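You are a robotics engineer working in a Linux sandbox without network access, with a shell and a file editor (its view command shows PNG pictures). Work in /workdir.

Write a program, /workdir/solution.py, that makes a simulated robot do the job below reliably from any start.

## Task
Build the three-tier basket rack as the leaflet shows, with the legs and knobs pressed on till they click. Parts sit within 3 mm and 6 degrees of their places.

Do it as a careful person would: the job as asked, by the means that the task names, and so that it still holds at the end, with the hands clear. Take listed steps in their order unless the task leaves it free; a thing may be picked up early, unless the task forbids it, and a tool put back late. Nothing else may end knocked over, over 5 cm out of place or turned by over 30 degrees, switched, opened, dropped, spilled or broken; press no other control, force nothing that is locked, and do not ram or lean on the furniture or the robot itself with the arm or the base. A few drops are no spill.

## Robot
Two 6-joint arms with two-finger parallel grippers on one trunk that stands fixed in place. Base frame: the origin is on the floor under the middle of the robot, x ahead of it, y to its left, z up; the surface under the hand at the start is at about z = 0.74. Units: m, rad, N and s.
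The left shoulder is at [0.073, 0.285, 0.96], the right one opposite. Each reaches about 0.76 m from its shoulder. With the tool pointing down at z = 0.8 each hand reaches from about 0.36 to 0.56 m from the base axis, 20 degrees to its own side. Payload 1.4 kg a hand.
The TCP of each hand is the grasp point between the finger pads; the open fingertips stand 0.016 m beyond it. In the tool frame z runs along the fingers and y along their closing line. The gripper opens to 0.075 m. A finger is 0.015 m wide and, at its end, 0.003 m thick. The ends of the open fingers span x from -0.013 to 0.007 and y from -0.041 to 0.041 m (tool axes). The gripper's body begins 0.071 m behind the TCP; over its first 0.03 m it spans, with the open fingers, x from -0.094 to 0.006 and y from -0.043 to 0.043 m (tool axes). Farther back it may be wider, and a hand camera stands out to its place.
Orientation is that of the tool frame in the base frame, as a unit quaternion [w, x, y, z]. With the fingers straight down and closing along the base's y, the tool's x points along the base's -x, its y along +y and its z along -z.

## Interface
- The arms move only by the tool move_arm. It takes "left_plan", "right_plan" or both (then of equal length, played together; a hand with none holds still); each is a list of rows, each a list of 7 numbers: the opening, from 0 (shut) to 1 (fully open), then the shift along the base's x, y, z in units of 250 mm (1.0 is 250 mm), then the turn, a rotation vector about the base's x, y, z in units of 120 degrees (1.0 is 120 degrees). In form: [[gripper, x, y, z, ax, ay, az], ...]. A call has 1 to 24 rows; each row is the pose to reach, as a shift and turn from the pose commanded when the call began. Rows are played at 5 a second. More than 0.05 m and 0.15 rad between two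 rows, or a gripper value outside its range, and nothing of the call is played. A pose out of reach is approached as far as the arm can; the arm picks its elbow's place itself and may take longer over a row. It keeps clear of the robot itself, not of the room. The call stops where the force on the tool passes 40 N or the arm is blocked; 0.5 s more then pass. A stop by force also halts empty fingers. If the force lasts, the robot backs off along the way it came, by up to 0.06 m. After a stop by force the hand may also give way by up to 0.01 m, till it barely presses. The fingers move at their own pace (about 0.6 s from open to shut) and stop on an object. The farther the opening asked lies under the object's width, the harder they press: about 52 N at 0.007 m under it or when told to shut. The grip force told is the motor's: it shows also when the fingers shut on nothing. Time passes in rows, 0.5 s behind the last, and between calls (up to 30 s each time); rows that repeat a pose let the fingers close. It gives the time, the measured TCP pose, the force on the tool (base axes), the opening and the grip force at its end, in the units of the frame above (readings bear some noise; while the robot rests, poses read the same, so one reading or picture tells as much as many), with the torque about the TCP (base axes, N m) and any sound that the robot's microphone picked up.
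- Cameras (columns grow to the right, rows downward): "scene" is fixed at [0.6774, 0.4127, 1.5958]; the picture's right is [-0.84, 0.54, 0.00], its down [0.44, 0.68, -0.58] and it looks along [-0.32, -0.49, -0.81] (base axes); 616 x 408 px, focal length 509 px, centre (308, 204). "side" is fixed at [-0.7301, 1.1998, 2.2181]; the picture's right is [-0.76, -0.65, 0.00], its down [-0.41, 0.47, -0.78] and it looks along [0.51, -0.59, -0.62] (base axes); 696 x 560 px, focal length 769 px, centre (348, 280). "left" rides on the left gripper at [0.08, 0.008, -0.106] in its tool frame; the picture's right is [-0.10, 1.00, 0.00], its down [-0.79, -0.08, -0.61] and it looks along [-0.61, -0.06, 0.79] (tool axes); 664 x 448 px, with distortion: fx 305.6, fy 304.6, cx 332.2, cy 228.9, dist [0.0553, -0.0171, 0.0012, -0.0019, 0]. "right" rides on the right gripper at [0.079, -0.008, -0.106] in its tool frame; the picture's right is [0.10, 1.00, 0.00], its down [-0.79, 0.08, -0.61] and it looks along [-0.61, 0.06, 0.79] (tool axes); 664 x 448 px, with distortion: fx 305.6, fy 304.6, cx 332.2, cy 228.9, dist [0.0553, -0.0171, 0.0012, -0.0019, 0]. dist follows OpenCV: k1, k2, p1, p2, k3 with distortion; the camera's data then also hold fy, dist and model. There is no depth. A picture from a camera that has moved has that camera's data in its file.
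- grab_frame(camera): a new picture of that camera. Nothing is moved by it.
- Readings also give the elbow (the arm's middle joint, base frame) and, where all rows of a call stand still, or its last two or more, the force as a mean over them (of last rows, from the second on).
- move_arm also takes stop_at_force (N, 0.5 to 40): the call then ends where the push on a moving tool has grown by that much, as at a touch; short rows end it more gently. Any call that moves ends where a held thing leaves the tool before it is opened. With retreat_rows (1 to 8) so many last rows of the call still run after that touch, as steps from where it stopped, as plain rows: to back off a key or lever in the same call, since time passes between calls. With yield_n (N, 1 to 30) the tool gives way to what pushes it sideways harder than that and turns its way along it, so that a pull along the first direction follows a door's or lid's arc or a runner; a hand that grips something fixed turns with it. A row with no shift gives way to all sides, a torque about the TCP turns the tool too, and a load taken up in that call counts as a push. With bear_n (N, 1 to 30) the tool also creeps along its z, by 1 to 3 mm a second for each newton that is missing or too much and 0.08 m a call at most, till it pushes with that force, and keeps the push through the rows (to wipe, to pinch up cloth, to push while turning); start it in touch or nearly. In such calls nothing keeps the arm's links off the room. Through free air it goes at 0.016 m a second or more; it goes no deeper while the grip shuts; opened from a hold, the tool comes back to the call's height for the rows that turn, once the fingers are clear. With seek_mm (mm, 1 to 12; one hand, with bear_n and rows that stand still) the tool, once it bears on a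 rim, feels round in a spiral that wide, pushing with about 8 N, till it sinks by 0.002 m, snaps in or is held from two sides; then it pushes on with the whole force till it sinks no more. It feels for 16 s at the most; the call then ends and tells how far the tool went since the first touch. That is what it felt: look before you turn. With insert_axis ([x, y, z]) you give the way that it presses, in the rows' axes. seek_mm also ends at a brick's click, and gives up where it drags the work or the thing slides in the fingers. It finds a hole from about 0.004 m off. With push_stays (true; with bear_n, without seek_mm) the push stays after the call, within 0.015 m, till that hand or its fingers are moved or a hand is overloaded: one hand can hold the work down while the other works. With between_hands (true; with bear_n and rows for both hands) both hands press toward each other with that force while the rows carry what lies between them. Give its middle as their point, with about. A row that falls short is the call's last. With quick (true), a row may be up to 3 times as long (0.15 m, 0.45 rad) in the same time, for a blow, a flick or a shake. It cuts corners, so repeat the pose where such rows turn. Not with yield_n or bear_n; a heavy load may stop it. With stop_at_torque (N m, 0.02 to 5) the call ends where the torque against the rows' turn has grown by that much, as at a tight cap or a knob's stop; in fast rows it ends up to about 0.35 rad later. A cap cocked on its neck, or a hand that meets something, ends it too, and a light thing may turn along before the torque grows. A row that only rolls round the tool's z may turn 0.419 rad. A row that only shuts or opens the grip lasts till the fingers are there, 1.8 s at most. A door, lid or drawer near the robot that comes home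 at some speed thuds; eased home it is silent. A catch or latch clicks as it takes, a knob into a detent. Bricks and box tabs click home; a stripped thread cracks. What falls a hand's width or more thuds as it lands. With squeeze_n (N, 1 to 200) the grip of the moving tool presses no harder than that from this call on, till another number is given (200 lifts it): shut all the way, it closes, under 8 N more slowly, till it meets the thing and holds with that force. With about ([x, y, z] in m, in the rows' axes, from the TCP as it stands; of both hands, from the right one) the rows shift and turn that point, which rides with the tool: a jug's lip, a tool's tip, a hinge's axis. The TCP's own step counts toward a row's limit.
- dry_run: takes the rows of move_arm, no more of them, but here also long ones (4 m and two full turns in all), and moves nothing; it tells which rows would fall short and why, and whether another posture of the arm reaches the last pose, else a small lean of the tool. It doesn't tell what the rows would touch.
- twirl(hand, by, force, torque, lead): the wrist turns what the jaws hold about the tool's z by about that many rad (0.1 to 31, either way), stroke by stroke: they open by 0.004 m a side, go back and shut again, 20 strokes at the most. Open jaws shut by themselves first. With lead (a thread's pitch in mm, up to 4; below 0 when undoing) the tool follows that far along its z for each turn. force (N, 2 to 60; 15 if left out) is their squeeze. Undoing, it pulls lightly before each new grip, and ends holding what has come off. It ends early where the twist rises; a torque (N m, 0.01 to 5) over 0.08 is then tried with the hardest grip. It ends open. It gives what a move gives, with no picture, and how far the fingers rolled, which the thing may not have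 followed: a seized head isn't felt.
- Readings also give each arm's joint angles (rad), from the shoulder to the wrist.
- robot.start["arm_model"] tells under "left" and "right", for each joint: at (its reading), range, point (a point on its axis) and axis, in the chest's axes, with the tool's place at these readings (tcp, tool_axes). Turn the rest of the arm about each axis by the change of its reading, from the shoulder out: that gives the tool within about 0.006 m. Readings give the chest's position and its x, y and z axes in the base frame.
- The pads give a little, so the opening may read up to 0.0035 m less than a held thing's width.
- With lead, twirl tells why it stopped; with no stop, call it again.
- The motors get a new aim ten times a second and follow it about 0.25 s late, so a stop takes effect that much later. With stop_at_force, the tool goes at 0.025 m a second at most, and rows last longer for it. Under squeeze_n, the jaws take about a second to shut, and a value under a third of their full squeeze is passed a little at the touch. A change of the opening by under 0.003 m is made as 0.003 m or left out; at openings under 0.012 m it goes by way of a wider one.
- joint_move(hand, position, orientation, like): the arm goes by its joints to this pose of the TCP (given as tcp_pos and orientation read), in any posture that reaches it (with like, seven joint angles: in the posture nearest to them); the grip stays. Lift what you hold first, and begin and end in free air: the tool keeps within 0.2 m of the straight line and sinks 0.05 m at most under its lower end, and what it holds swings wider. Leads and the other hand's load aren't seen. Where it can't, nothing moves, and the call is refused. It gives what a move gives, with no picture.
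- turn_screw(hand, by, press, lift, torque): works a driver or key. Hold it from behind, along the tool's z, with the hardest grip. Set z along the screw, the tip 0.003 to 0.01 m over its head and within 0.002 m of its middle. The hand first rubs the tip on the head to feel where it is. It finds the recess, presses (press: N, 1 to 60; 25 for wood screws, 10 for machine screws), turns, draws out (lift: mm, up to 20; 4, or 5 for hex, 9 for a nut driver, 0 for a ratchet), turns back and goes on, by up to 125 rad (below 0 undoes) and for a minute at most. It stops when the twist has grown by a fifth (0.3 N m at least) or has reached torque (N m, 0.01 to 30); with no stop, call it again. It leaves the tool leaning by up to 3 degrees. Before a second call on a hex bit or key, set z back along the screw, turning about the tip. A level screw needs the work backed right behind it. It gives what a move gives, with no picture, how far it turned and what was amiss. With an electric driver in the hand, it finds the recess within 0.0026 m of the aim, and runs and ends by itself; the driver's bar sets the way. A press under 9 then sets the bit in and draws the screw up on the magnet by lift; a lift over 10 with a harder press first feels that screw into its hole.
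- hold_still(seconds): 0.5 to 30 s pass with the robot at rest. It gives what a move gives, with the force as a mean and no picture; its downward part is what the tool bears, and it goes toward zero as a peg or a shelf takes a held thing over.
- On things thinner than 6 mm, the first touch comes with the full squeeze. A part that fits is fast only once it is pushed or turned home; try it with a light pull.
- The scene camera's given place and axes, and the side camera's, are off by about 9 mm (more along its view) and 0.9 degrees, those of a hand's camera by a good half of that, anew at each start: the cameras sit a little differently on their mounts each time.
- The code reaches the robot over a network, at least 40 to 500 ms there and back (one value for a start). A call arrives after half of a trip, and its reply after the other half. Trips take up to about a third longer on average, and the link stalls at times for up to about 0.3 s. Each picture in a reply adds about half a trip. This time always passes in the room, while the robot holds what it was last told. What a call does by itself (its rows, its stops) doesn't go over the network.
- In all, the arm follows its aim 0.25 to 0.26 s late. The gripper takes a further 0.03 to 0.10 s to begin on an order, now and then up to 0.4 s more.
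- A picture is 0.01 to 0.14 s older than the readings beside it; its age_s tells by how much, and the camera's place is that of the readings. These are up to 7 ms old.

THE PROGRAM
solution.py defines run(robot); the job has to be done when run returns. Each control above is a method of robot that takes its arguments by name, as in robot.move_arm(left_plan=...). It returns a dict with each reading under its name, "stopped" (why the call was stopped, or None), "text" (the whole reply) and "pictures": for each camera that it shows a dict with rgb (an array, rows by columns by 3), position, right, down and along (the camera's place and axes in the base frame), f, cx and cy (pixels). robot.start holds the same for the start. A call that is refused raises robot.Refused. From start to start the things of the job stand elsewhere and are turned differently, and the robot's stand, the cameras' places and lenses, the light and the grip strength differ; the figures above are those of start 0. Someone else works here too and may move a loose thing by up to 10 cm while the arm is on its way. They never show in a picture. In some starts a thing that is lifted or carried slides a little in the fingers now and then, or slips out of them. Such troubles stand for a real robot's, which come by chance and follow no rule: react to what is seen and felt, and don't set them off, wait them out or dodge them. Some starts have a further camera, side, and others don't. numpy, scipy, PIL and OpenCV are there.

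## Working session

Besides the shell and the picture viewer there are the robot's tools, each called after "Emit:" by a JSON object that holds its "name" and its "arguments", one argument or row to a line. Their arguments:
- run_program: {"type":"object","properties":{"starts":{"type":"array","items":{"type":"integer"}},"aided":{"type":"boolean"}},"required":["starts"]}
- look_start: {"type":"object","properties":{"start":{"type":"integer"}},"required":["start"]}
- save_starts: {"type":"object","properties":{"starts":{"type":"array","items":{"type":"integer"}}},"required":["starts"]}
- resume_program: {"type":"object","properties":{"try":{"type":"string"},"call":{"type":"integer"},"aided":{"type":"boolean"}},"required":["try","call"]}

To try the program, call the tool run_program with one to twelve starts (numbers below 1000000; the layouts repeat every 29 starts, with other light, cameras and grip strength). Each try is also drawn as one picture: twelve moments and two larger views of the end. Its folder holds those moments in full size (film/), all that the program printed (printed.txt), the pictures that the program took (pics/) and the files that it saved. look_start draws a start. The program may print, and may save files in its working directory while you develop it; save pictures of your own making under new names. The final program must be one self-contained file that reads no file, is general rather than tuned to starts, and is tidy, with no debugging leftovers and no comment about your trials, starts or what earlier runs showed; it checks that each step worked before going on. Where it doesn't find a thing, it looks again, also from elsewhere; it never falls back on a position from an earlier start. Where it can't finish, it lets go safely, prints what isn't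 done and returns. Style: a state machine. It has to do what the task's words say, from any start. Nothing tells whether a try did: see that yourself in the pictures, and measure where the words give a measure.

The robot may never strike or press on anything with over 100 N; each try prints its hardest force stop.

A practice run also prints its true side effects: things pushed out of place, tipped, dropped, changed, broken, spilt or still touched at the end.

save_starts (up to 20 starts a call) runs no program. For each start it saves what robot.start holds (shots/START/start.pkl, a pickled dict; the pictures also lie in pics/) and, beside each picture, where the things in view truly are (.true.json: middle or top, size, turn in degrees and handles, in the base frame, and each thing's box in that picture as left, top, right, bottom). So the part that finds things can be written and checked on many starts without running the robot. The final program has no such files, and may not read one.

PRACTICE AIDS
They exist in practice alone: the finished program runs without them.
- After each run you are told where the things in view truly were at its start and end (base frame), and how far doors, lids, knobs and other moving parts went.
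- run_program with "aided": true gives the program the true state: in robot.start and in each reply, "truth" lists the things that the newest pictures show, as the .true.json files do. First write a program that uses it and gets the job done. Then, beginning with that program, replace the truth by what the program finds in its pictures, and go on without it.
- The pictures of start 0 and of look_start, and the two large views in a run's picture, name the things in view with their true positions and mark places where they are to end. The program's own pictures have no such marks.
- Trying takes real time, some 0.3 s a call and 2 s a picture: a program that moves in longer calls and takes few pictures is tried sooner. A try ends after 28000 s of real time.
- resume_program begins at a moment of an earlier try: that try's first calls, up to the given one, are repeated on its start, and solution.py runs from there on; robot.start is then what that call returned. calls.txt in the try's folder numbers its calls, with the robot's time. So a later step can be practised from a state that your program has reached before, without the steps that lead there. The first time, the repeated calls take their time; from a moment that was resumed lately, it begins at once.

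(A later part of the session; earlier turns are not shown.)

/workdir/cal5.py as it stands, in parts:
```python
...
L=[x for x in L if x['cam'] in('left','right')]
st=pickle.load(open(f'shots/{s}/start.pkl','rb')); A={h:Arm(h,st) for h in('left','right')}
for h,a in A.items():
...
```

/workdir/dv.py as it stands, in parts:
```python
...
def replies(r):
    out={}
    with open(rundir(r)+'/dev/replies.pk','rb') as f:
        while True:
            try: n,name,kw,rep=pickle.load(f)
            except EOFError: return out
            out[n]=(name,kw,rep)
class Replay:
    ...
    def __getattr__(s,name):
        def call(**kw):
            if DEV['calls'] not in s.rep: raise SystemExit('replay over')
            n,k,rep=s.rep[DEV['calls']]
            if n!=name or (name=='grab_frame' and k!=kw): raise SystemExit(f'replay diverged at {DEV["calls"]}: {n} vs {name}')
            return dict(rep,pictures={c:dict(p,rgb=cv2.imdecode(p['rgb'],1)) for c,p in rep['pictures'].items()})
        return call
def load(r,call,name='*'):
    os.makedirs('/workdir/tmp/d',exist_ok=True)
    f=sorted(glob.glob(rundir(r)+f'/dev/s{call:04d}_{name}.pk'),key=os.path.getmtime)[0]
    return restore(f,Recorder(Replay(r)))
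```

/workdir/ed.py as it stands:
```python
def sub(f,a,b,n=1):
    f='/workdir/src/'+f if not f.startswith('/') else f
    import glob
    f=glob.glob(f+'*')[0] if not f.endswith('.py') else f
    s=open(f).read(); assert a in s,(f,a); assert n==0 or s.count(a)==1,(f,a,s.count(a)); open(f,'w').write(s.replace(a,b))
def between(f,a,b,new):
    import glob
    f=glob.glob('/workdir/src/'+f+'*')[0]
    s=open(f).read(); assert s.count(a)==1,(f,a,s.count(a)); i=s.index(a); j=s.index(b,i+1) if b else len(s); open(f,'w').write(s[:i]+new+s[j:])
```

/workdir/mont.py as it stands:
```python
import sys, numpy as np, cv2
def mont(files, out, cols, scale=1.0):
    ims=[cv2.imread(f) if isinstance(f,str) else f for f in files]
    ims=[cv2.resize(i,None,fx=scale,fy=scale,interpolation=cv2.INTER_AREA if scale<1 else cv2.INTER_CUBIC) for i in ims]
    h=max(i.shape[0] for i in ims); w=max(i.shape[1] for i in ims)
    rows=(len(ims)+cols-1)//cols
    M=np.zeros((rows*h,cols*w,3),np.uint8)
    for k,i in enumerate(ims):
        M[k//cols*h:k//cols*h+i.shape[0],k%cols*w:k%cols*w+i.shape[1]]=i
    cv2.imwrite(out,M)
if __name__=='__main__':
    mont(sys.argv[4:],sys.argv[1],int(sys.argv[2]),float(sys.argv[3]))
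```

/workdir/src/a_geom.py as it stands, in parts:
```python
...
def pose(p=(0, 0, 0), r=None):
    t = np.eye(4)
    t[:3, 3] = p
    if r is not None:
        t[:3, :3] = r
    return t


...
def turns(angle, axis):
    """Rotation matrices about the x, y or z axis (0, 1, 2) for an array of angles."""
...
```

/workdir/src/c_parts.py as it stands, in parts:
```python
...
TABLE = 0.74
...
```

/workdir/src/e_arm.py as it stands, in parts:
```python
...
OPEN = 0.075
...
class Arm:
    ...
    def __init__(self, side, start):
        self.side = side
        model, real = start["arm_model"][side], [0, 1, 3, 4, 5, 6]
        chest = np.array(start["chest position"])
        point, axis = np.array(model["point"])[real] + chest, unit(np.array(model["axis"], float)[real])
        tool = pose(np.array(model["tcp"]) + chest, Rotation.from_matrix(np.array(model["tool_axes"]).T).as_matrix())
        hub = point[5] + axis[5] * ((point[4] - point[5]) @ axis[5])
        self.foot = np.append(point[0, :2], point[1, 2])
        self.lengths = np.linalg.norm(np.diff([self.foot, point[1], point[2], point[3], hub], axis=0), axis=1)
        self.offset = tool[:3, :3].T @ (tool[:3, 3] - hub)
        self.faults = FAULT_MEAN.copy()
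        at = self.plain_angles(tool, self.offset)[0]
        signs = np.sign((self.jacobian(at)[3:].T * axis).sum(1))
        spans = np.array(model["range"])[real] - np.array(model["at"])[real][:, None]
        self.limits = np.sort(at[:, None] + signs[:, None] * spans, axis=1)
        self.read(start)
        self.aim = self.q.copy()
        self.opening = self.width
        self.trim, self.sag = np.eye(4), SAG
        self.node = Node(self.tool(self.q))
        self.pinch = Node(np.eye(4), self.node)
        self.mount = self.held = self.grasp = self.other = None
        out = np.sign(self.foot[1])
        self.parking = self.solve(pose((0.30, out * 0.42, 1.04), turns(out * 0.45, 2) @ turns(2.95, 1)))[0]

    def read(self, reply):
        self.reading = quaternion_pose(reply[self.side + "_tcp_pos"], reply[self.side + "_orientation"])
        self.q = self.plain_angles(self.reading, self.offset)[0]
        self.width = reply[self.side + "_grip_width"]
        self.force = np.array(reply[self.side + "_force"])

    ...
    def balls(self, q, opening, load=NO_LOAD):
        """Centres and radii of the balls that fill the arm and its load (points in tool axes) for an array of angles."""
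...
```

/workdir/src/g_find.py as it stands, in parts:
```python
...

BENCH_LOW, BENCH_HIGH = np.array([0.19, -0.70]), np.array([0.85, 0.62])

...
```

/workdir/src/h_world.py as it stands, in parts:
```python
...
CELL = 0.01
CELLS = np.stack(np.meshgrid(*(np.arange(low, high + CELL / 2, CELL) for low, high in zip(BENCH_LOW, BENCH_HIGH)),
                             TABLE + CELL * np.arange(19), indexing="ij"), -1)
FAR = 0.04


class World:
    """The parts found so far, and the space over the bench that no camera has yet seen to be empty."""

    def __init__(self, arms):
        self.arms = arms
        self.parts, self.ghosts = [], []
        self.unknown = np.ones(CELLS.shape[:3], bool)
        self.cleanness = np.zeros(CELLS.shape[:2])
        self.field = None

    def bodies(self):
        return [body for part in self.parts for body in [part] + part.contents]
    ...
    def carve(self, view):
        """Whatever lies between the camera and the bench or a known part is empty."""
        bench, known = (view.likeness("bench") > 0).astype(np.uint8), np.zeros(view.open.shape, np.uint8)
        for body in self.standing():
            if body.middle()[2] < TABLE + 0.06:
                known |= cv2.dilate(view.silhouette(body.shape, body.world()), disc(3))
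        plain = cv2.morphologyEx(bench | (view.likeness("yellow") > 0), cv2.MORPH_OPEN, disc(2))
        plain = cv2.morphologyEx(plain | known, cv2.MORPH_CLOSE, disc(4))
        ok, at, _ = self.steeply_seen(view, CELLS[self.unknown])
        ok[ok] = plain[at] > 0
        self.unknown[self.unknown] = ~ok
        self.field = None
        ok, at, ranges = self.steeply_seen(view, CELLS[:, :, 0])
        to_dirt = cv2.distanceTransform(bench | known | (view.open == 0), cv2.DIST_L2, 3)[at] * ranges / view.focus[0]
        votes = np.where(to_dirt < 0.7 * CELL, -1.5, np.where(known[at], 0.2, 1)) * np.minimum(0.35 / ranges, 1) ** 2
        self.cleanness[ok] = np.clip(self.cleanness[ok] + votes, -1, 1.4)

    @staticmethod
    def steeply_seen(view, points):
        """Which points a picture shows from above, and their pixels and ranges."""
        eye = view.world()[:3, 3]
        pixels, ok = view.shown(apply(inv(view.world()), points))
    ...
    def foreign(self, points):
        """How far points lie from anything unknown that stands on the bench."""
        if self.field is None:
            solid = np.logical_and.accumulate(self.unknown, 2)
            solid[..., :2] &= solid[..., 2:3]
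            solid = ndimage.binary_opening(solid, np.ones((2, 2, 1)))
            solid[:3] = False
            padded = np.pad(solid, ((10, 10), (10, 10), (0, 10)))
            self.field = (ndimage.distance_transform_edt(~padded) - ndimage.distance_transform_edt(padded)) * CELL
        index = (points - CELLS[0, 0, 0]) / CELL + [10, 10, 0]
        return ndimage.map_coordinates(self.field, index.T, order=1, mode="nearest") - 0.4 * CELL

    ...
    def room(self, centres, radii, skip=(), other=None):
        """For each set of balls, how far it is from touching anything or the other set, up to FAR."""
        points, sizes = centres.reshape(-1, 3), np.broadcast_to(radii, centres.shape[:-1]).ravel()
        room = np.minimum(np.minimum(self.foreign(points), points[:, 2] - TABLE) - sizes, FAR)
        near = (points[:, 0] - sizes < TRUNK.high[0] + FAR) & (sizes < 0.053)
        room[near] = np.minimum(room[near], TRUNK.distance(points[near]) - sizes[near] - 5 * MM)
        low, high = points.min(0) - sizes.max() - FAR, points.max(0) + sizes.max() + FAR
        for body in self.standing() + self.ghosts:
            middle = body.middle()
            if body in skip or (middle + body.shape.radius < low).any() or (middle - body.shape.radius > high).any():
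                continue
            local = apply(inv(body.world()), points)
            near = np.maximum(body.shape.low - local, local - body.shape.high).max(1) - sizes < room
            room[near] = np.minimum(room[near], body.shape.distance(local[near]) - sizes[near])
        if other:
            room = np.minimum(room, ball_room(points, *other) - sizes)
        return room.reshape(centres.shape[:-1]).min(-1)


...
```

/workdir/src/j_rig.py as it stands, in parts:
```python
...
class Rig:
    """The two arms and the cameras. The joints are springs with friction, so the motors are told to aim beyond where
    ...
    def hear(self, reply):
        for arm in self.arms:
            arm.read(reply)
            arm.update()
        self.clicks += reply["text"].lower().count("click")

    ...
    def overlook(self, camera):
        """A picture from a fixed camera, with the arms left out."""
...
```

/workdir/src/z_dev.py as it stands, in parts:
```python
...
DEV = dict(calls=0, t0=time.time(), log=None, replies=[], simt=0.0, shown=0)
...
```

View /workdir/tmp/a.png

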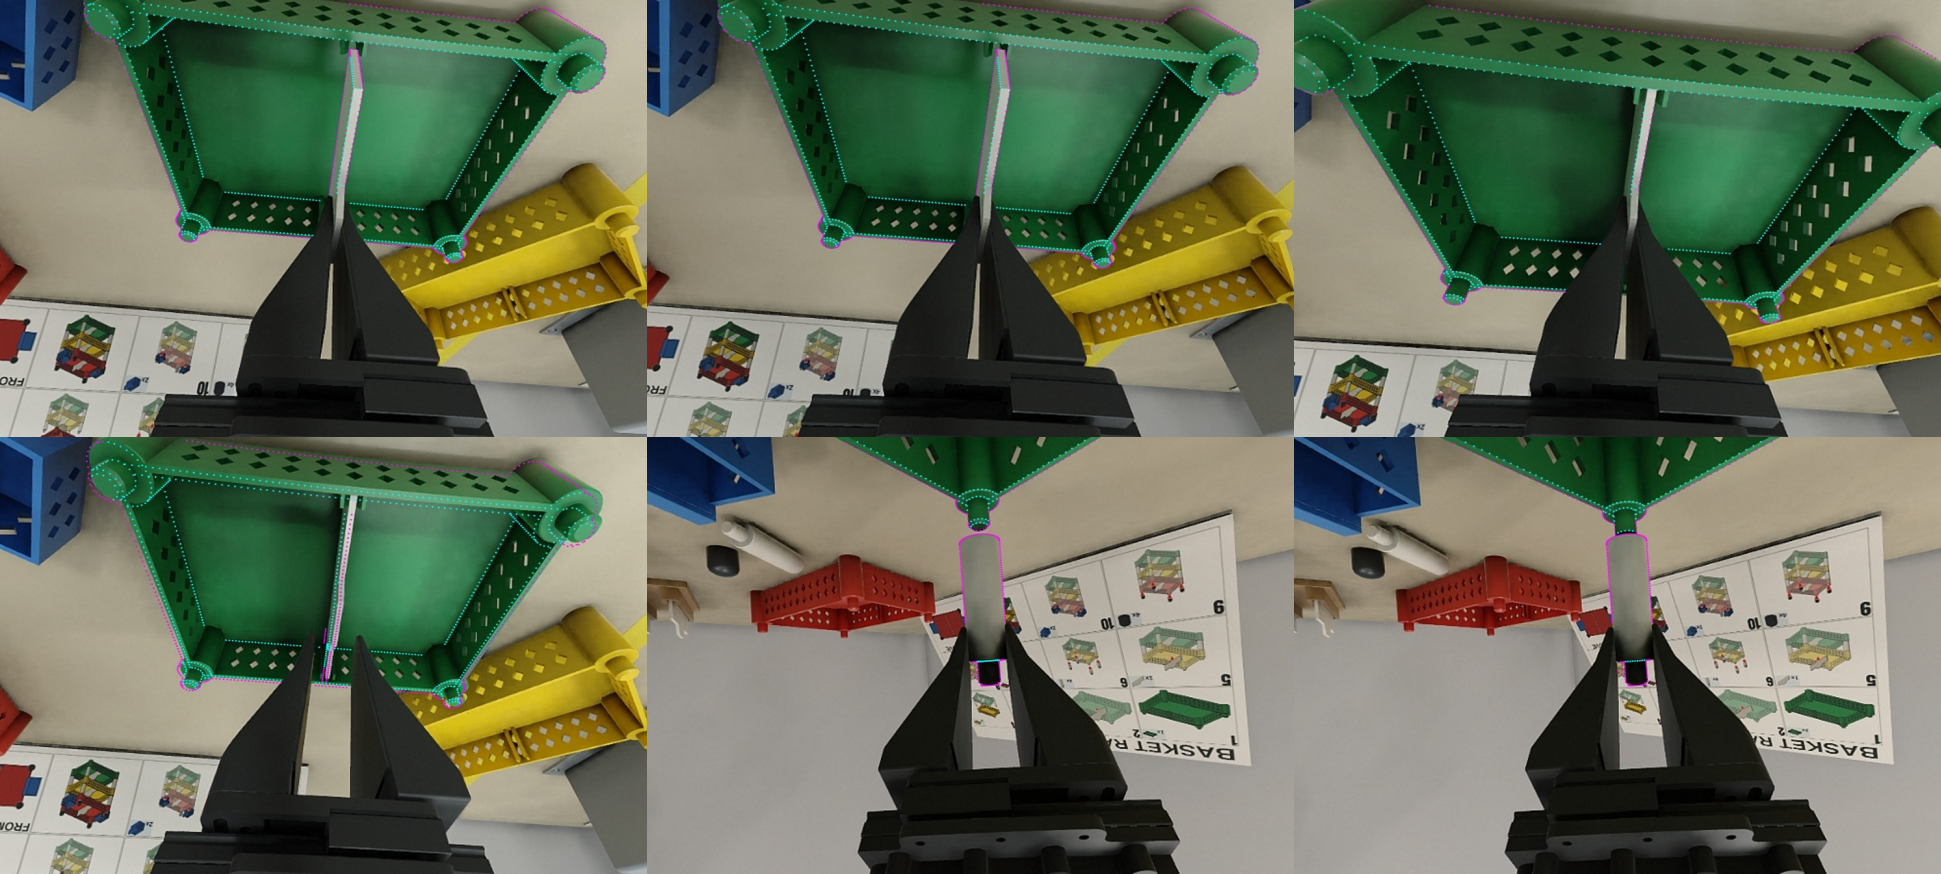

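View /workdir/runs/011_start0/film.png

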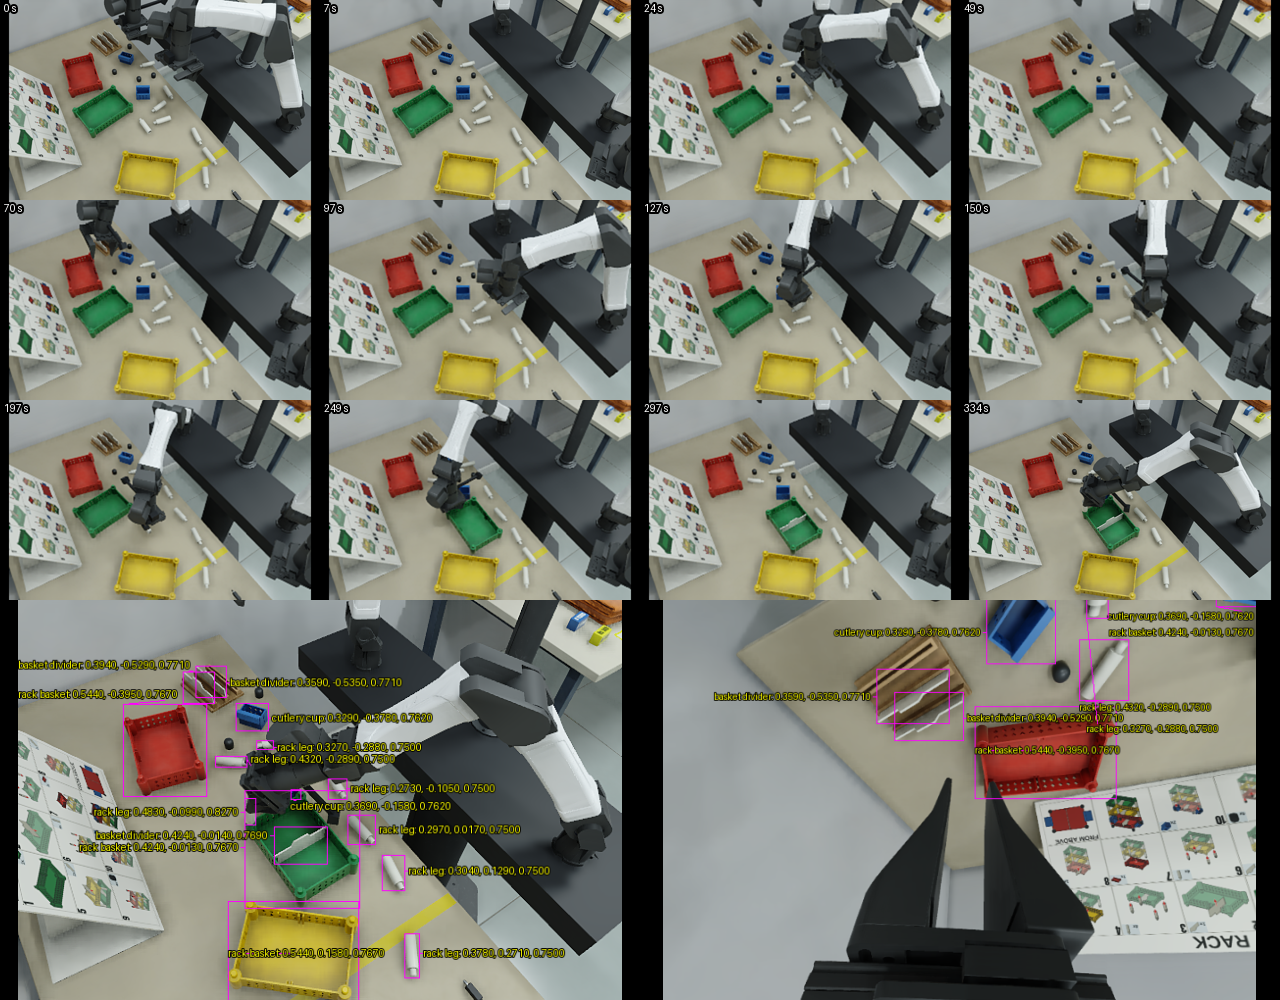

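```bash
cd /workdir && python3 - <<'E'
from ed import *
sub('g_','np.array([0.19, -0.70]), np.array([0.85, 0.62])','np.array([0.19, -0.78]), np.array([0.87, 0.62])')
sub('h_','''        self.field = None

    def bodies''','''        self.near, self.right = 0.38, -0.48
        self.field = None

    def bodies''')
sub('h_','''self.cleanness[ok] + votes, -1, 1.4)
''','''self.cleanness[ok] + votes, -1, 1.4)
        labels, _ = ndimage.label(ndimage.binary_opening(~self.unknown[:, :, 0] & (self.cleanness > 0), np.ones((2, 2))))
        top = labels == np.bincount(labels.ravel(), labels.ravel() > 0).argmax()
        if labels.any() and top.sum() > 1000:
            self.near, self.right = BENCH_LOW + CELL * np.array([(top.sum(1) > 20).argmax() - 1, (top.sum(0) > 12).argmax() - 1])
''')
sub('h_','''            solid[:3] = False
''','''            solid[(CELLS[..., 0] < self.near + 0.025) | (CELLS[..., 1] < self.right + 0.025)] = False
''')
sub('h_','''        room = np.minimum(np.minimum(self.foreign(points), points[:, 2] - TABLE) - sizes, FAR)
''','''        room = np.minimum.reduce([self.foreign(points), points[:, 2] - TABLE, points[:, 1] - self.right + WALL])
        room = np.minimum(room - sizes, FAR)
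''')
sub('h_','FAR = 0.04\n','FAR = 0.04\nWALL = 0.015\n')
sub('h_','''"""The parts found so far, and the space over the bench that no camera has yet seen to be empty."""''',
'''"""The parts found so far, the bench's near and right edges (a wall stands just beyond the right one), and the space
    over the bench that no camera has yet seen to be empty."""''')
sub('e_','pose((0.30, out * 0.42, 1.04), turns(out * 0.45, 2) @ turns(2.95, 1))','pose((0.29, out * 0.34, 1.07), turns(out * 0.17, 2) @ turns(2.95, 1))')
E
cat > d2.py <<'E'
exec(open('dv.py').read())
from collections import defaultdict
ims=[]
class Fake:
    def __init__(s,st): s.start=st
    def grab_frame(s,camera): return s.start
for s in range(29):
    st=pickle.load(open(f'shots/{s}/start.pkl','rb')); rig=Rig(Fake(st)); W=World(rig.arms); row=[]
    for c in('scene','side'):
        if c in st['pictures']: W.carve(rig.overlook(c)); row.append((round(W.near,2),round(W.right,2)))
    a=rig.arms[1]; c,r=a.balls(a.q,OPEN); c2,r2=a.balls(a.parking,OPEN)
    print(s,np.array(row).ravel(),'start arm %.3f park %.3f'%((c[:,1]-r).min(),(c2[:,1]-r2).min()))
for r in('011_start24','011_start20','011_start17'):
    R=replies(r); job,_=load(r,0); a=job.rig.arms[1]; W=World(job.rig.arms); DEV['calls']=3; job.rig.hear(R[3][2]); W.carve(job.rig.overlook('scene')); row=[]
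    for n,(name,kw,rep) in R.items():
        if rep.get('stopped'):
            a.read(rep); c,rr=a.balls(a.q,OPEN); row.append((c[:,1]-rr).min()*1e3)
    print(r,W.near,W.right,np.array(row))
E
python3 d2.py
```

```text
0 [ 0.27 -0.72  0.27 -0.72] start arm -0.356 park -0.417
1 [ 0.38 -0.48  0.38 -0.48] start arm -0.413 park -0.417
2 [ 0.42 -0.65  0.44 -0.38] start arm -0.557 park -0.417
3 [ 0.23 -0.72  0.23 -0.72] start arm -0.401 park -0.417
4 [ 0.26 -0.63  0.26 -0.63] start arm -0.340 park -0.417
5 [ 0.31 -0.66  0.31 -0.66] start arm -0.357 park -0.417
6 [ 0.3  -0.71  0.3  -0.71] start arm -0.393 park -0.417
7 [ 0.23 -0.64  0.23 -0.63] start arm -0.333 park -0.417
8 [ 0.35 -0.66  0.35 -0.66] start arm -0.342 park -0.417
9 [ 0.28  0.02  0.28 -0.58] start arm -0.341 park -0.417
10 [ 0.3  -0.58  0.29 -0.58] start arm -0.334 park -0.417
11 [ 0.34 -0.59  0.34 -0.59] start arm -0.346 park -0.417
12 [ 0.23 -0.65  0.23 -0.65] start arm -0.372 park -0.417
13 [ 0.29 -0.7   0.59 -0.66] start arm -0.357 park -0.417
14 [ 0.36 -0.34  0.36 -0.34] start arm -0.357 park -0.417
15 [ 0.22 -0.74  0.23 -0.73] start arm -0.359 park -0.417
16 [ 0.38 -0.48  0.49 -0.4 ] start arm -0.350 park -0.417
17 [ 0.39 -0.26  0.39 -0.26] start arm -0.333 park -0.417
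18 [ 0.31 -0.61  0.31 -0.61] start arm -0.351 park -0.417
19 [ 0.25 -0.51  0.25 -0.51] start arm -0.318 park -0.417
20 [ 0.3 -0.5  0.3 -0.5] start arm -0.323 park -0.417
21 [ 0.29 -0.59  0.29 -0.59] start arm -0.338 park -0.417
22 [ 0.29 -0.55  0.29 -0.55] start arm -0.507 park -0.417
23 [ 0.32 -0.62  0.32 -0.62] start arm -0.346 park -0.417
24 [ 0.38 -0.08  0.34 -0.54] start arm -0.549 park -0.417
25 [ 0.29 -0.57  0.29 -0.57] start arm -0.343 park -0.417
26 [ 0.26 -0.63  0.22 -0.63] start arm -0.337 park -0.417
27 [ 0.36 -0.1   0.36 -0.51] start arm -0.322 park -0.417
28 [ 0.31 -0.65  0.31 -0.65] start arm -0.338 park -0.417
011_start24 0.38 -0.48 [-552.85 -551.73 -552.91 -556.78 -555.23 -553.07]
011_start20 0.3 -0.5 [-557.29 -557.41 -558.42 -558.93 -558.81 -557.98]
011_start17 0.39 -0.56 [-600.85 -601.65 -601.94]
```

```bash
cd /workdir && ls && wc -l src/*.py && ls runs | tail -20
```

```text
armdata.pkl
armdata2.pkl
build.py
cal5.py
d1.py
d2.py
dimfit.py
dv.py
ed.py
mont.py
mounts.pkl
old
pics
plan29.py
runs
shots
snap.sh
snaps
solution.py
src
start0
tmp
   114 src/a_geom.py
   147 src/b_shape.py
   138 src/c_parts.py
   313 src/d_vision.py
   196 src/e_arm.py
   103 src/f_kinds.py
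   145 src/g_find.py
   118 src/h_world.py
   222 src/i_plan.py
   149 src/j_rig.py
   206 src/k_scout.py
   197 src/l_hands.py
   253 src/m_job.py
   126 src/z_dev.py
  2427 total
003_start0
004_start1
004_start2
004_start3
004_start4
005_start13
005_start20
005_start4
005_start7
006_start7
007_start0
008_start0
009_start0
010_start0
011_start0
011_start17
011_start20
011_start24
```

```bash
cd /workdir && cat src/a_geom.py src/b_shape.py src/c_parts.py
```

```text
import math

import cv2
import numpy as np
from scipy import ndimage
from scipy.spatial import ConvexHull
from scipy.spatial.distance import cdist
from scipy.spatial.transform import Rotation

cv2.setNumThreads(1)
MM = 0.001
DEG = math.pi / 180
EX, EY, EZ = np.eye(3)


# ---------------------------------------------------------------- geometry

def unit(v):
    return v / np.maximum(np.linalg.norm(v, axis=-1, keepdims=True), 1e-12)


def cross(a, b):
    a, b = np.asarray(a), np.asarray(b)
    return np.stack([a[..., 1] * b[..., 2] - a[..., 2] * b[..., 1], a[..., 2] * b[..., 0] - a[..., 0] * b[..., 2],
                     a[..., 0] * b[..., 1] - a[..., 1] * b[..., 0]], -1)


def rot(v):
    """Rotation matrix of a rotation vector."""
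    x, y, z = v
    angle = math.sqrt(x * x + y * y + z * z)
    if angle < 1e-12:
        return np.eye(3)
    k = np.array([[0, -z, y], [z, 0, -x], [-y, x, 0]]) / angle
    return np.eye(3) + math.sin(angle) * k + (1 - math.cos(angle)) * k @ k


def rotvec(r):
    """Rotation vector of a rotation matrix."""
    v = np.array([r[2, 1] - r[1, 2], r[0, 2] - r[2, 0], r[1, 0] - r[0, 1]]) / 2
    s, c = math.sqrt(v @ v), (r[0, 0] + r[1, 1] + r[2, 2] - 1) / 2
    if s < 1e-6:
        return v if c > 0 else Rotation.from_matrix(r).as_rotvec()
    return v * (math.atan2(s, c) / s)


def pose(p=(0, 0, 0), r=None):
    t = np.eye(4)
    t[:3, 3] = p
    if r is not None:
        t[:3, :3] = r
    return t


def flat_pose(x, y, z, yaw):
    return pose((x, y, z), rot(EZ * yaw))


def inv(t):
    return pose(-t[:3, :3].T @ t[:3, 3], t[:3, :3].T)


def apply(t, points):
    return np.asarray(points) @ t[:3, :3].T + t[:3, 3]


def nudge(t, d):
    """Pose t shifted by d[:3] and turned about its own origin by d[3:], both in its parent's axes."""
    return pose(t[:3, 3] + d[:3], rot(d[3:]) @ t[:3, :3])


def gap(a, b):
    """The nudge that takes pose b to pose a."""
    return np.concatenate([a[:3, 3] - b[:3, 3], rotvec(a[:3, :3] @ b[:3, :3].T)])


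def yaw_of(t):
    return math.atan2(t[1, 0], t[0, 0])


def wrap(angle, period=2 * math.pi):
    return (angle + period / 2) % period - period / 2


def angle_between(a, b):
    return math.atan2(np.linalg.norm(cross(a, b)), np.dot(a, b))


def turn_onto(a, b):
    """The least rotation that takes direction a to direction b."""
    return rot(unit(cross(a, b)) * angle_between(a, b))


def quaternion_pose(position, q):
    return pose(position, Rotation.from_quat([q[1], q[2], q[3], q[0]]).as_matrix())




def turns(angle, axis):
    """Rotation matrices about the x, y or z axis (0, 1, 2) for an array of angles."""
    r = np.zeros(np.shape(angle) + (3, 3))
    i, j = (axis + 1) % 3, (axis + 2) % 3
    r[..., axis, axis] = 1
    r[..., i, i] = r[..., j, j] = np.cos(angle)
    r[..., j, i] = np.sin(angle)
    r[..., i, j] = -r[..., j, i]
    return r


def poses(positions, rotations):
    t = np.zeros(np.broadcast_shapes(np.shape(positions)[:-1], np.shape(rotations)[:-2]) + (4, 4))
    t[..., :3, :3], t[..., :3, 3], t[..., 3, 3] = rotations, positions, 1
    return t
# ---------------------------------------------------------------- shapes

def ring(x, y, z, radius, count=16):
    a = np.arange(count) * 2 * math.pi / count
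    return np.stack([x + radius * np.cos(a), y + radius * np.sin(a), np.full(count, float(z))], 1)


class Shape:
    """A union of convex solids, upright cylinders and domes, with sample points on its edges (sizes in mm)."""

    def __init__(self, step=2.0):
        self.step = step
        self.hulls, self.cylinders, self.domes, self.pieces = [], [], [], []
        self.points, self.tangents, self.limbs = [], [], []

    def line(self, a, b):
        a, b = np.array(a, float), np.array(b, float)
        n = int(np.linalg.norm(b - a) / self.step)
        for k in range(n):
            self.points.append(a + (b - a) * (k + 0.5) / n)
            self.tangents.append(unit(b - a))

    def circle(self, x, y, z, radius):
        n = int(2 * math.pi * radius / self.step * 1.3)
        for a in np.arange(n) * 2 * math.pi / n:
            self.points.append([x + radius * math.cos(a), y + radius * math.sin(a), z])
            self.tangents.append([-math.sin(a), math.cos(a), 0])

    def hull(self, corners):
        corners = np.array(corners, float)
        planes = ConvexHull(corners).equations
        self.hulls.append(planes[np.unique(planes.round(4), axis=0, return_index=True)[1]])
        self.pieces.append(corners * MM)

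    def prism(self, near, far, edges=True):
        self.hull(list(near) + list(far))
        for k in range(len(near) if edges else 0):
            self.line(near[k - 1], near[k])
            self.line(far[k - 1], far[k])
            self.line(near[k], far[k])

    def box(self, xs, ys, zs, edges=True):
        plan = [(xs[0], ys[0]), (xs[1], ys[0]), (xs[1], ys[1]), (xs[0], ys[1])]
        self.prism([(x, y, zs[0]) for x, y in plan], [(x, y, zs[1]) for x, y in plan], edges)

    def cylinder(self, x, y, zs, radius, rims=(True, True)):
        self.cylinders.append((x, y, zs[0], zs[1], radius))
        self.pieces.append(np.vstack([ring(x, y, z, radius) for z in zs]) * MM)
        n = int((zs[1] - zs[0]) / self.step * 1.3)
        self.limbs += [(x, y, zs[0] + (zs[1] - zs[0]) * (k + 0.5) / n, radius) for k in range(n)]
        for z, rim in zip(zs, rims):
            if rim:
                self.circle(x, y, z, radius)

    def dome(self, z, radius, height):
        """An ellipsoid on the z axis."""
        self.domes.append((np.array([0, 0, z]) * MM, np.array([radius, radius, height]) * MM))
        self.pieces.append(np.vstack([ring(0, 0, z + height * math.sin(a), radius * math.cos(a))
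                                      for a in np.arange(0, 81, 20) * DEG]) * MM)

    def finish(self):
        most = max([len(h) for h in self.hulls], default=0)
        self.hulls = np.array([np.vstack([h] + [h[:1]] * (most - len(h))) * [1, 1, 1, MM] for h in self.hulls])
        self.cylinders = np.array(self.cylinders, float).reshape(-1, 5) * MM
        self.points = np.array(self.points, float).reshape(-1, 3) * MM
        self.tangents = np.array(self.tangents, float).reshape(-1, 3)
        self.limbs = np.array(self.limbs, float).reshape(-1, 4) * MM
        self.corners = np.vstack(self.pieces)
        self.low, self.high = self.corners.min(0), self.corners.max(0)
        self.middle = (self.low + self.high) / 2
        self.radius = np.linalg.norm(self.high - self.middle)
        return self

    def edges(self, eye):
        """Points and tangents of the sharp edges, and of the round surfaces' outlines as seen from eye."""
        points, tangents = [self.points], [self.tangents]
        if len(self.limbs):
            axis, radius = self.limbs[:, :3], self.limbs[:, 3:]
            to_eye = (eye - axis) * [1, 1, 0]
            cos = np.minimum(radius / np.maximum(np.linalg.norm(to_eye, axis=1, keepdims=True), 1e-6), 1)
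            for side in (-1, 1):
                points.append(axis + radius * (unit(to_eye) * cos + side * cross(EZ, unit(to_eye)) * np.sqrt(1 - cos ** 2)))
                tangents.append(np.tile(EZ, (len(axis), 1)))
        for centre, radii in self.domes:
            to_eye = (eye - centre) / radii
            cos, around = min(1 / np.linalg.norm(to_eye), 1), ring(0, 0, 0, 1, 70) @ turn_onto(EZ, to_eye).T
            points.append(centre + (unit(to_eye) * cos + around * math.sqrt(1 - cos * cos)) * radii)
            tangents.append(unit(cross(to_eye, around) * radii))
        return np.vstack(points), np.vstack(tangents)

    def in_sight(self, eye):
        """The edge points and tangents that the shape itself doesn't hide from eye."""
        points, tangents = self.edges(eye)
        ok = self.hit(eye, points - eye) > 1 - 0.0005 / np.linalg.norm(points - eye, axis=1)
        return points[ok], tangents[ok]

    def hit(self, eye, rays):
        """For each ray eye + t * ray, the least t at which it meets the shape (inf for none)."""
        first = np.full(len(rays), np.inf)
        to_middle = self.middle - eye
        miss = to_middle @ to_middle - (rays @ to_middle) ** 2 / (rays * rays).sum(1)
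        near = np.flatnonzero(miss < self.radius ** 2)
        if not len(near):
            return first
        d = rays[near]
        best = np.full(len(d), np.inf)
        with np.errstate(divide="ignore", invalid="ignore"):
            for planes in self.hulls:
                rate = planes[:, :3] @ d.T
                t = -(planes[:, :3] @ eye + planes[:, 3])[:, None] / rate
                enter, leave = np.where(rate < 0, t, 0).max(0), np.where(rate > 0, t, np.inf).min(0)
                best = np.where(enter < leave, np.minimum(best, enter), best)
            a = d[:, 0] ** 2 + d[:, 1] ** 2
            for x, y, z0, z1, radius in self.cylinders:
                ox, oy = eye[0] - x, eye[1] - y
                b = d[:, 0] * ox + d[:, 1] * oy
                root = np.sqrt(b * b - a * (ox * ox + oy * oy - radius * radius))
                t0, t1 = (z0 - eye[2]) / d[:, 2], (z1 - eye[2]) / d[:, 2]
                enter = np.maximum(np.maximum((-b - root) / a, np.minimum(t0, t1)), 0)
                leave = np.minimum((-b + root) / a, np.maximum(t0, t1))
                best = np.where(enter < leave, np.minimum(best, enter), best)
            for centre, radii in self.domes:
                o, e = (eye - centre) / radii, d / radii
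                a, b = (e * e).sum(1), e @ o
                best = np.fmin(best, (-b - np.sqrt(b * b - a * (o @ o - 1))) / a)
        first[near] = best
        return first

    def distance(self, points):
        """About how far each point lies outside the shape (below 0 inside)."""
        best = np.full(len(points), np.inf)
        for planes in self.hulls:
            depth = planes[:, :3] @ points.T + planes[:, 3:]
            most = depth.max(0)
            if len(planes) == 6:
                most = np.where(most > 0, np.sqrt((np.maximum(depth, 0) ** 2).sum(0)), most)
            best = np.minimum(best, most)
        for x, y, z0, z1, radius in self.cylinders:
            across = np.hypot(points[:, 0] - x, points[:, 1] - y) - radius
            along = np.maximum(z0 - points[:, 2], points[:, 2] - z1)
            best = np.minimum(best, np.where((across > 0) & (along > 0), np.hypot(across, along),
                                             np.maximum(across, along)))
        for centre, radii in self.domes:
            best = np.minimum(best, (np.linalg.norm((points - centre) / radii, axis=1) - 1) * radii[2])
        return best




# ---------------------------------------------------------------- the parts

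TABLE = 0.74
HOLED = ("green", "yellow", "red", "blue", "black")
COLOURS = {  # tests on light, blueness, redness, and on the first two against the bench nearby
    "green": lambda light, blue, red, lift, tint: [(-red - 0.16) / 0.1, (0.2 - blue - red * 0.2) / 0.1],
    "red": lambda light, blue, red, lift, tint: [(red - 0.45) / 0.15],
    "yellow": lambda light, blue, red, lift, tint: [(-blue - 0.5) / 0.2, (0.42 - red) / 0.08, (red + 0.1) / 0.08,
                                                    (-blue - 2.6 * red) / 0.1],
    "blue": lambda light, blue, red, lift, tint: [(blue - 0.45) / 0.15],
    "wood": lambda light, blue, red, lift, tint: [(-blue - 0.13) / 0.06, (red - 0.07) / 0.04, (0.5 - red) / 0.08,
                                                  (blue + 3.2 * red) / 0.08, (-blue - 0.6 * red) / 0.08],
    "black": lambda light, blue, red, lift, tint: [(2.4 * np.clip(blue, 0, 0.25) - light - 0.85) / 0.2, (blue + 0.24) / 0.08,
                                                   (0.5 - blue) / 0.1, (0.21 - np.abs(red + 0.03)) / 0.06],
    "white": lambda light, blue, red, lift, tint: [(tint - 0.032) / 0.02 + lift / 0.16, (0.16 - blue) / 0.03,
                                                   (0.085 - np.abs(red)) / 0.03, (light + 0.55) / 0.15,
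                                                   (tint + 0.04) / 0.03],
    "bench": lambda light, blue, red, lift, tint: [(0.04 - np.abs(tint)) / 0.015, (0.05 - np.abs(red)) / 0.02,
                                                   (light + 0.7) / 0.15],
}


def basket_shape(post=10.9, deck=41.5, stud=5.4, top=53.6, wx=94.55, wy=64.55, wall=3.1, rim=41.9, floor=5.9):
    s = Shape(2.5)
    for i in (-1, 1):
        for j in (-1, 1):
            s.cylinder(i * 90, j * 60, (0, deck), post)
            s.cylinder(i * 90, j * 60, (deck, top - 1.2), stud)
            s.cylinder(i * 90, j * 60, (top - 1.2, top), stud - 1.2, (False, True))
        s.box((-90, 90), (i * wy, i * (wy - wall)), (1.8, rim))
        s.box((i * wx, i * (wx - wall)), (-60, 60), (1.8, rim))
        s.box((-5, 5), (i * 56, i * 62), (floor, 39), edges=False)
    s.box((wall - wx, wx - wall), (wall - wy, wy - wall), (1.8, floor))
    return s.finish()


def leg_shape(radius=10.0, body=59.7, stud=5.5, top=71.7, bevel=1.2):
    s = Shape(1.5)
    s.cylinder(0, 0, (0, body), radius)
    s.cylinder(0, 0, (body, top - bevel), stud, (True, False))
    s.circle(0, 0, 0, 7.2)
    s.cylinder(0, 0, (top - bevel, top), stud - bevel, (False, True))
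    return s.finish()


def knob_shape(radius=10.8, side=16.0, top=24.0):
    s = Shape(1.0)
    s.cylinder(0, 0, (0, side), radius, (True, False))
    s.dome(side, radius, top - side)
    return s.finish()


def divider_shape(half=60.6, thick=1.5, top=34.0, tab=46.0, tab_foot=22.0, tab_top=16.0):
    s = Shape(2.0)
    s.box((-half, half), (-thick, thick), (0, top), edges=False)
    grip = [(-tab_foot, top), (tab_foot, top), (tab_top, tab), (-tab_top, tab)]
    s.prism(*[[(x, y, z) for x, z in grip] for y in (-thick, thick)], edges=False)
    side = [(half, 0), (half, top), (tab_foot, top), (tab_top, tab)]
    outline = side + [(-x, z) for x, z in side[::-1]]
    for k, (x, z) in enumerate(outline):
        for y in (-thick, thick):
            s.line((x, y, z), (outline[k - 1][0], y, outline[k - 1][1]))
        s.line((x, -thick, z), (x, thick, z))
    return s.finish()


def holder_shape(half=67.8, wide=50.0, base=7.6, pitch=36.0, pocket=6.9, top=21.7, length=66.5):
    s = Shape(2.5)
    s.box((-half, half), (-wide, wide), (0, base))
    for y in (-pitch, 0, pitch):
        s.box((-length, length), (y - pocket, y + pocket), (base, top))
    return s.finish()


def cup_shape(half=29.0, deep=18.0, wall=3.0, rim=36.8, top=44.6, reach=25.1, lip=3.0, low=25.8, under=41.6):
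    s = Shape(2.0)
    s.box((-half, half), (-deep, wall - deep), (0, rim), edges=False)
    s.box((-half, half), (deep - wall, deep), (0, top), edges=False)
    for i in (-1, 1):
        s.box((i * half, i * (half - wall)), (-deep, deep), (0, rim), edges=False)
    s.box((-half, half), (-deep, deep), (0, wall), edges=False)
    s.box((-half, half), (deep - wall, reach), (under, top), edges=False)
    s.box((-half, half), (reach - lip, reach), (low, top), edges=False)
    side = [(-deep, rim), (-deep, 0), (deep, 0), (deep, under), (reach - lip, under), (reach - lip, low), (reach, low),
            (reach, top), (deep - wall, top), (deep - wall, rim)]
    for k, (y, z) in enumerate(side):
        for x in (-half, half):
            s.line((x, y, z), (x, *side[k - 1]))
        s.line((-half, y, z), (half, y, z)) if k < 9 else None
    inner = half - wall
    s.line((-inner, wall - deep, rim), (inner, wall - deep, rim))
    for x in (-inner, inner):
        s.line((x, wall - deep, rim), (x, deep - wall, rim))
    return s.finish()


# z, back, front, inner and outer face of a finger whose pad lies at y = 0 (tool axes, mm)
FINGER = np.array([(-62, -78.0, 7.7, 4.1, 26.2), (-50, -65.0, 7.56, 2.9, 21.28), (-40, -54.0, 7.45, 1.95, 17.18),
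                   (-30, -43.25, 7.34, 1.0, 13.09), (-20, -32.65, 7.23, 0, 8.99), (-13, -28.15, 7.15, 0, 6.24),
                   (-5, -23.05, 7.07, 0, 4.84), (3, -17.75, 6.98, 0, 3.5), (10, -11.35, 6.9, 0, 2.31),
                   (13.6, -8.2, 6.75, 0, 1.7)])


def finger_shape(side):
    s = Shape(1.0)
    cuts = [[(x, side * y, z) for x, y in ((back, inner), (back, outer), (front, outer), (front, inner))]
            for z, back, front, inner, outer in FINGER]
    for k, (near, far) in enumerate(zip(cuts, cuts[1:])):
        s.prism(near, far, edges=False)
        if 0 < k < 8:
            s.line(near[2], far[2])
        if k > 3:
            s.line(near[0], far[0])
    s.line(cuts[-1][2], cuts[-1][3])
    return s.finish()


def palm_shape():
    s = Shape()
    for y in range(-52, 52, 13):
        s.box((-92, 9), (y, y + 13), (-100, -62), edges=False)
    return s.finish()


def trunk_shape():
    s = Shape(50)
    s.box((-130, 170), (-440, 440), (760, 835), edges=False)
    s.cylinder(-50, 0, (830, 1600), 55)
    for side in (-1, 1):
        s.cylinder(60, side * 300, (830, 1000), 55)
    return s.finish()


FINGERS = {side: finger_shape(side) for side in (-1, 1)}
PALM = palm_shape()
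TRUNK = trunk_shape()
```

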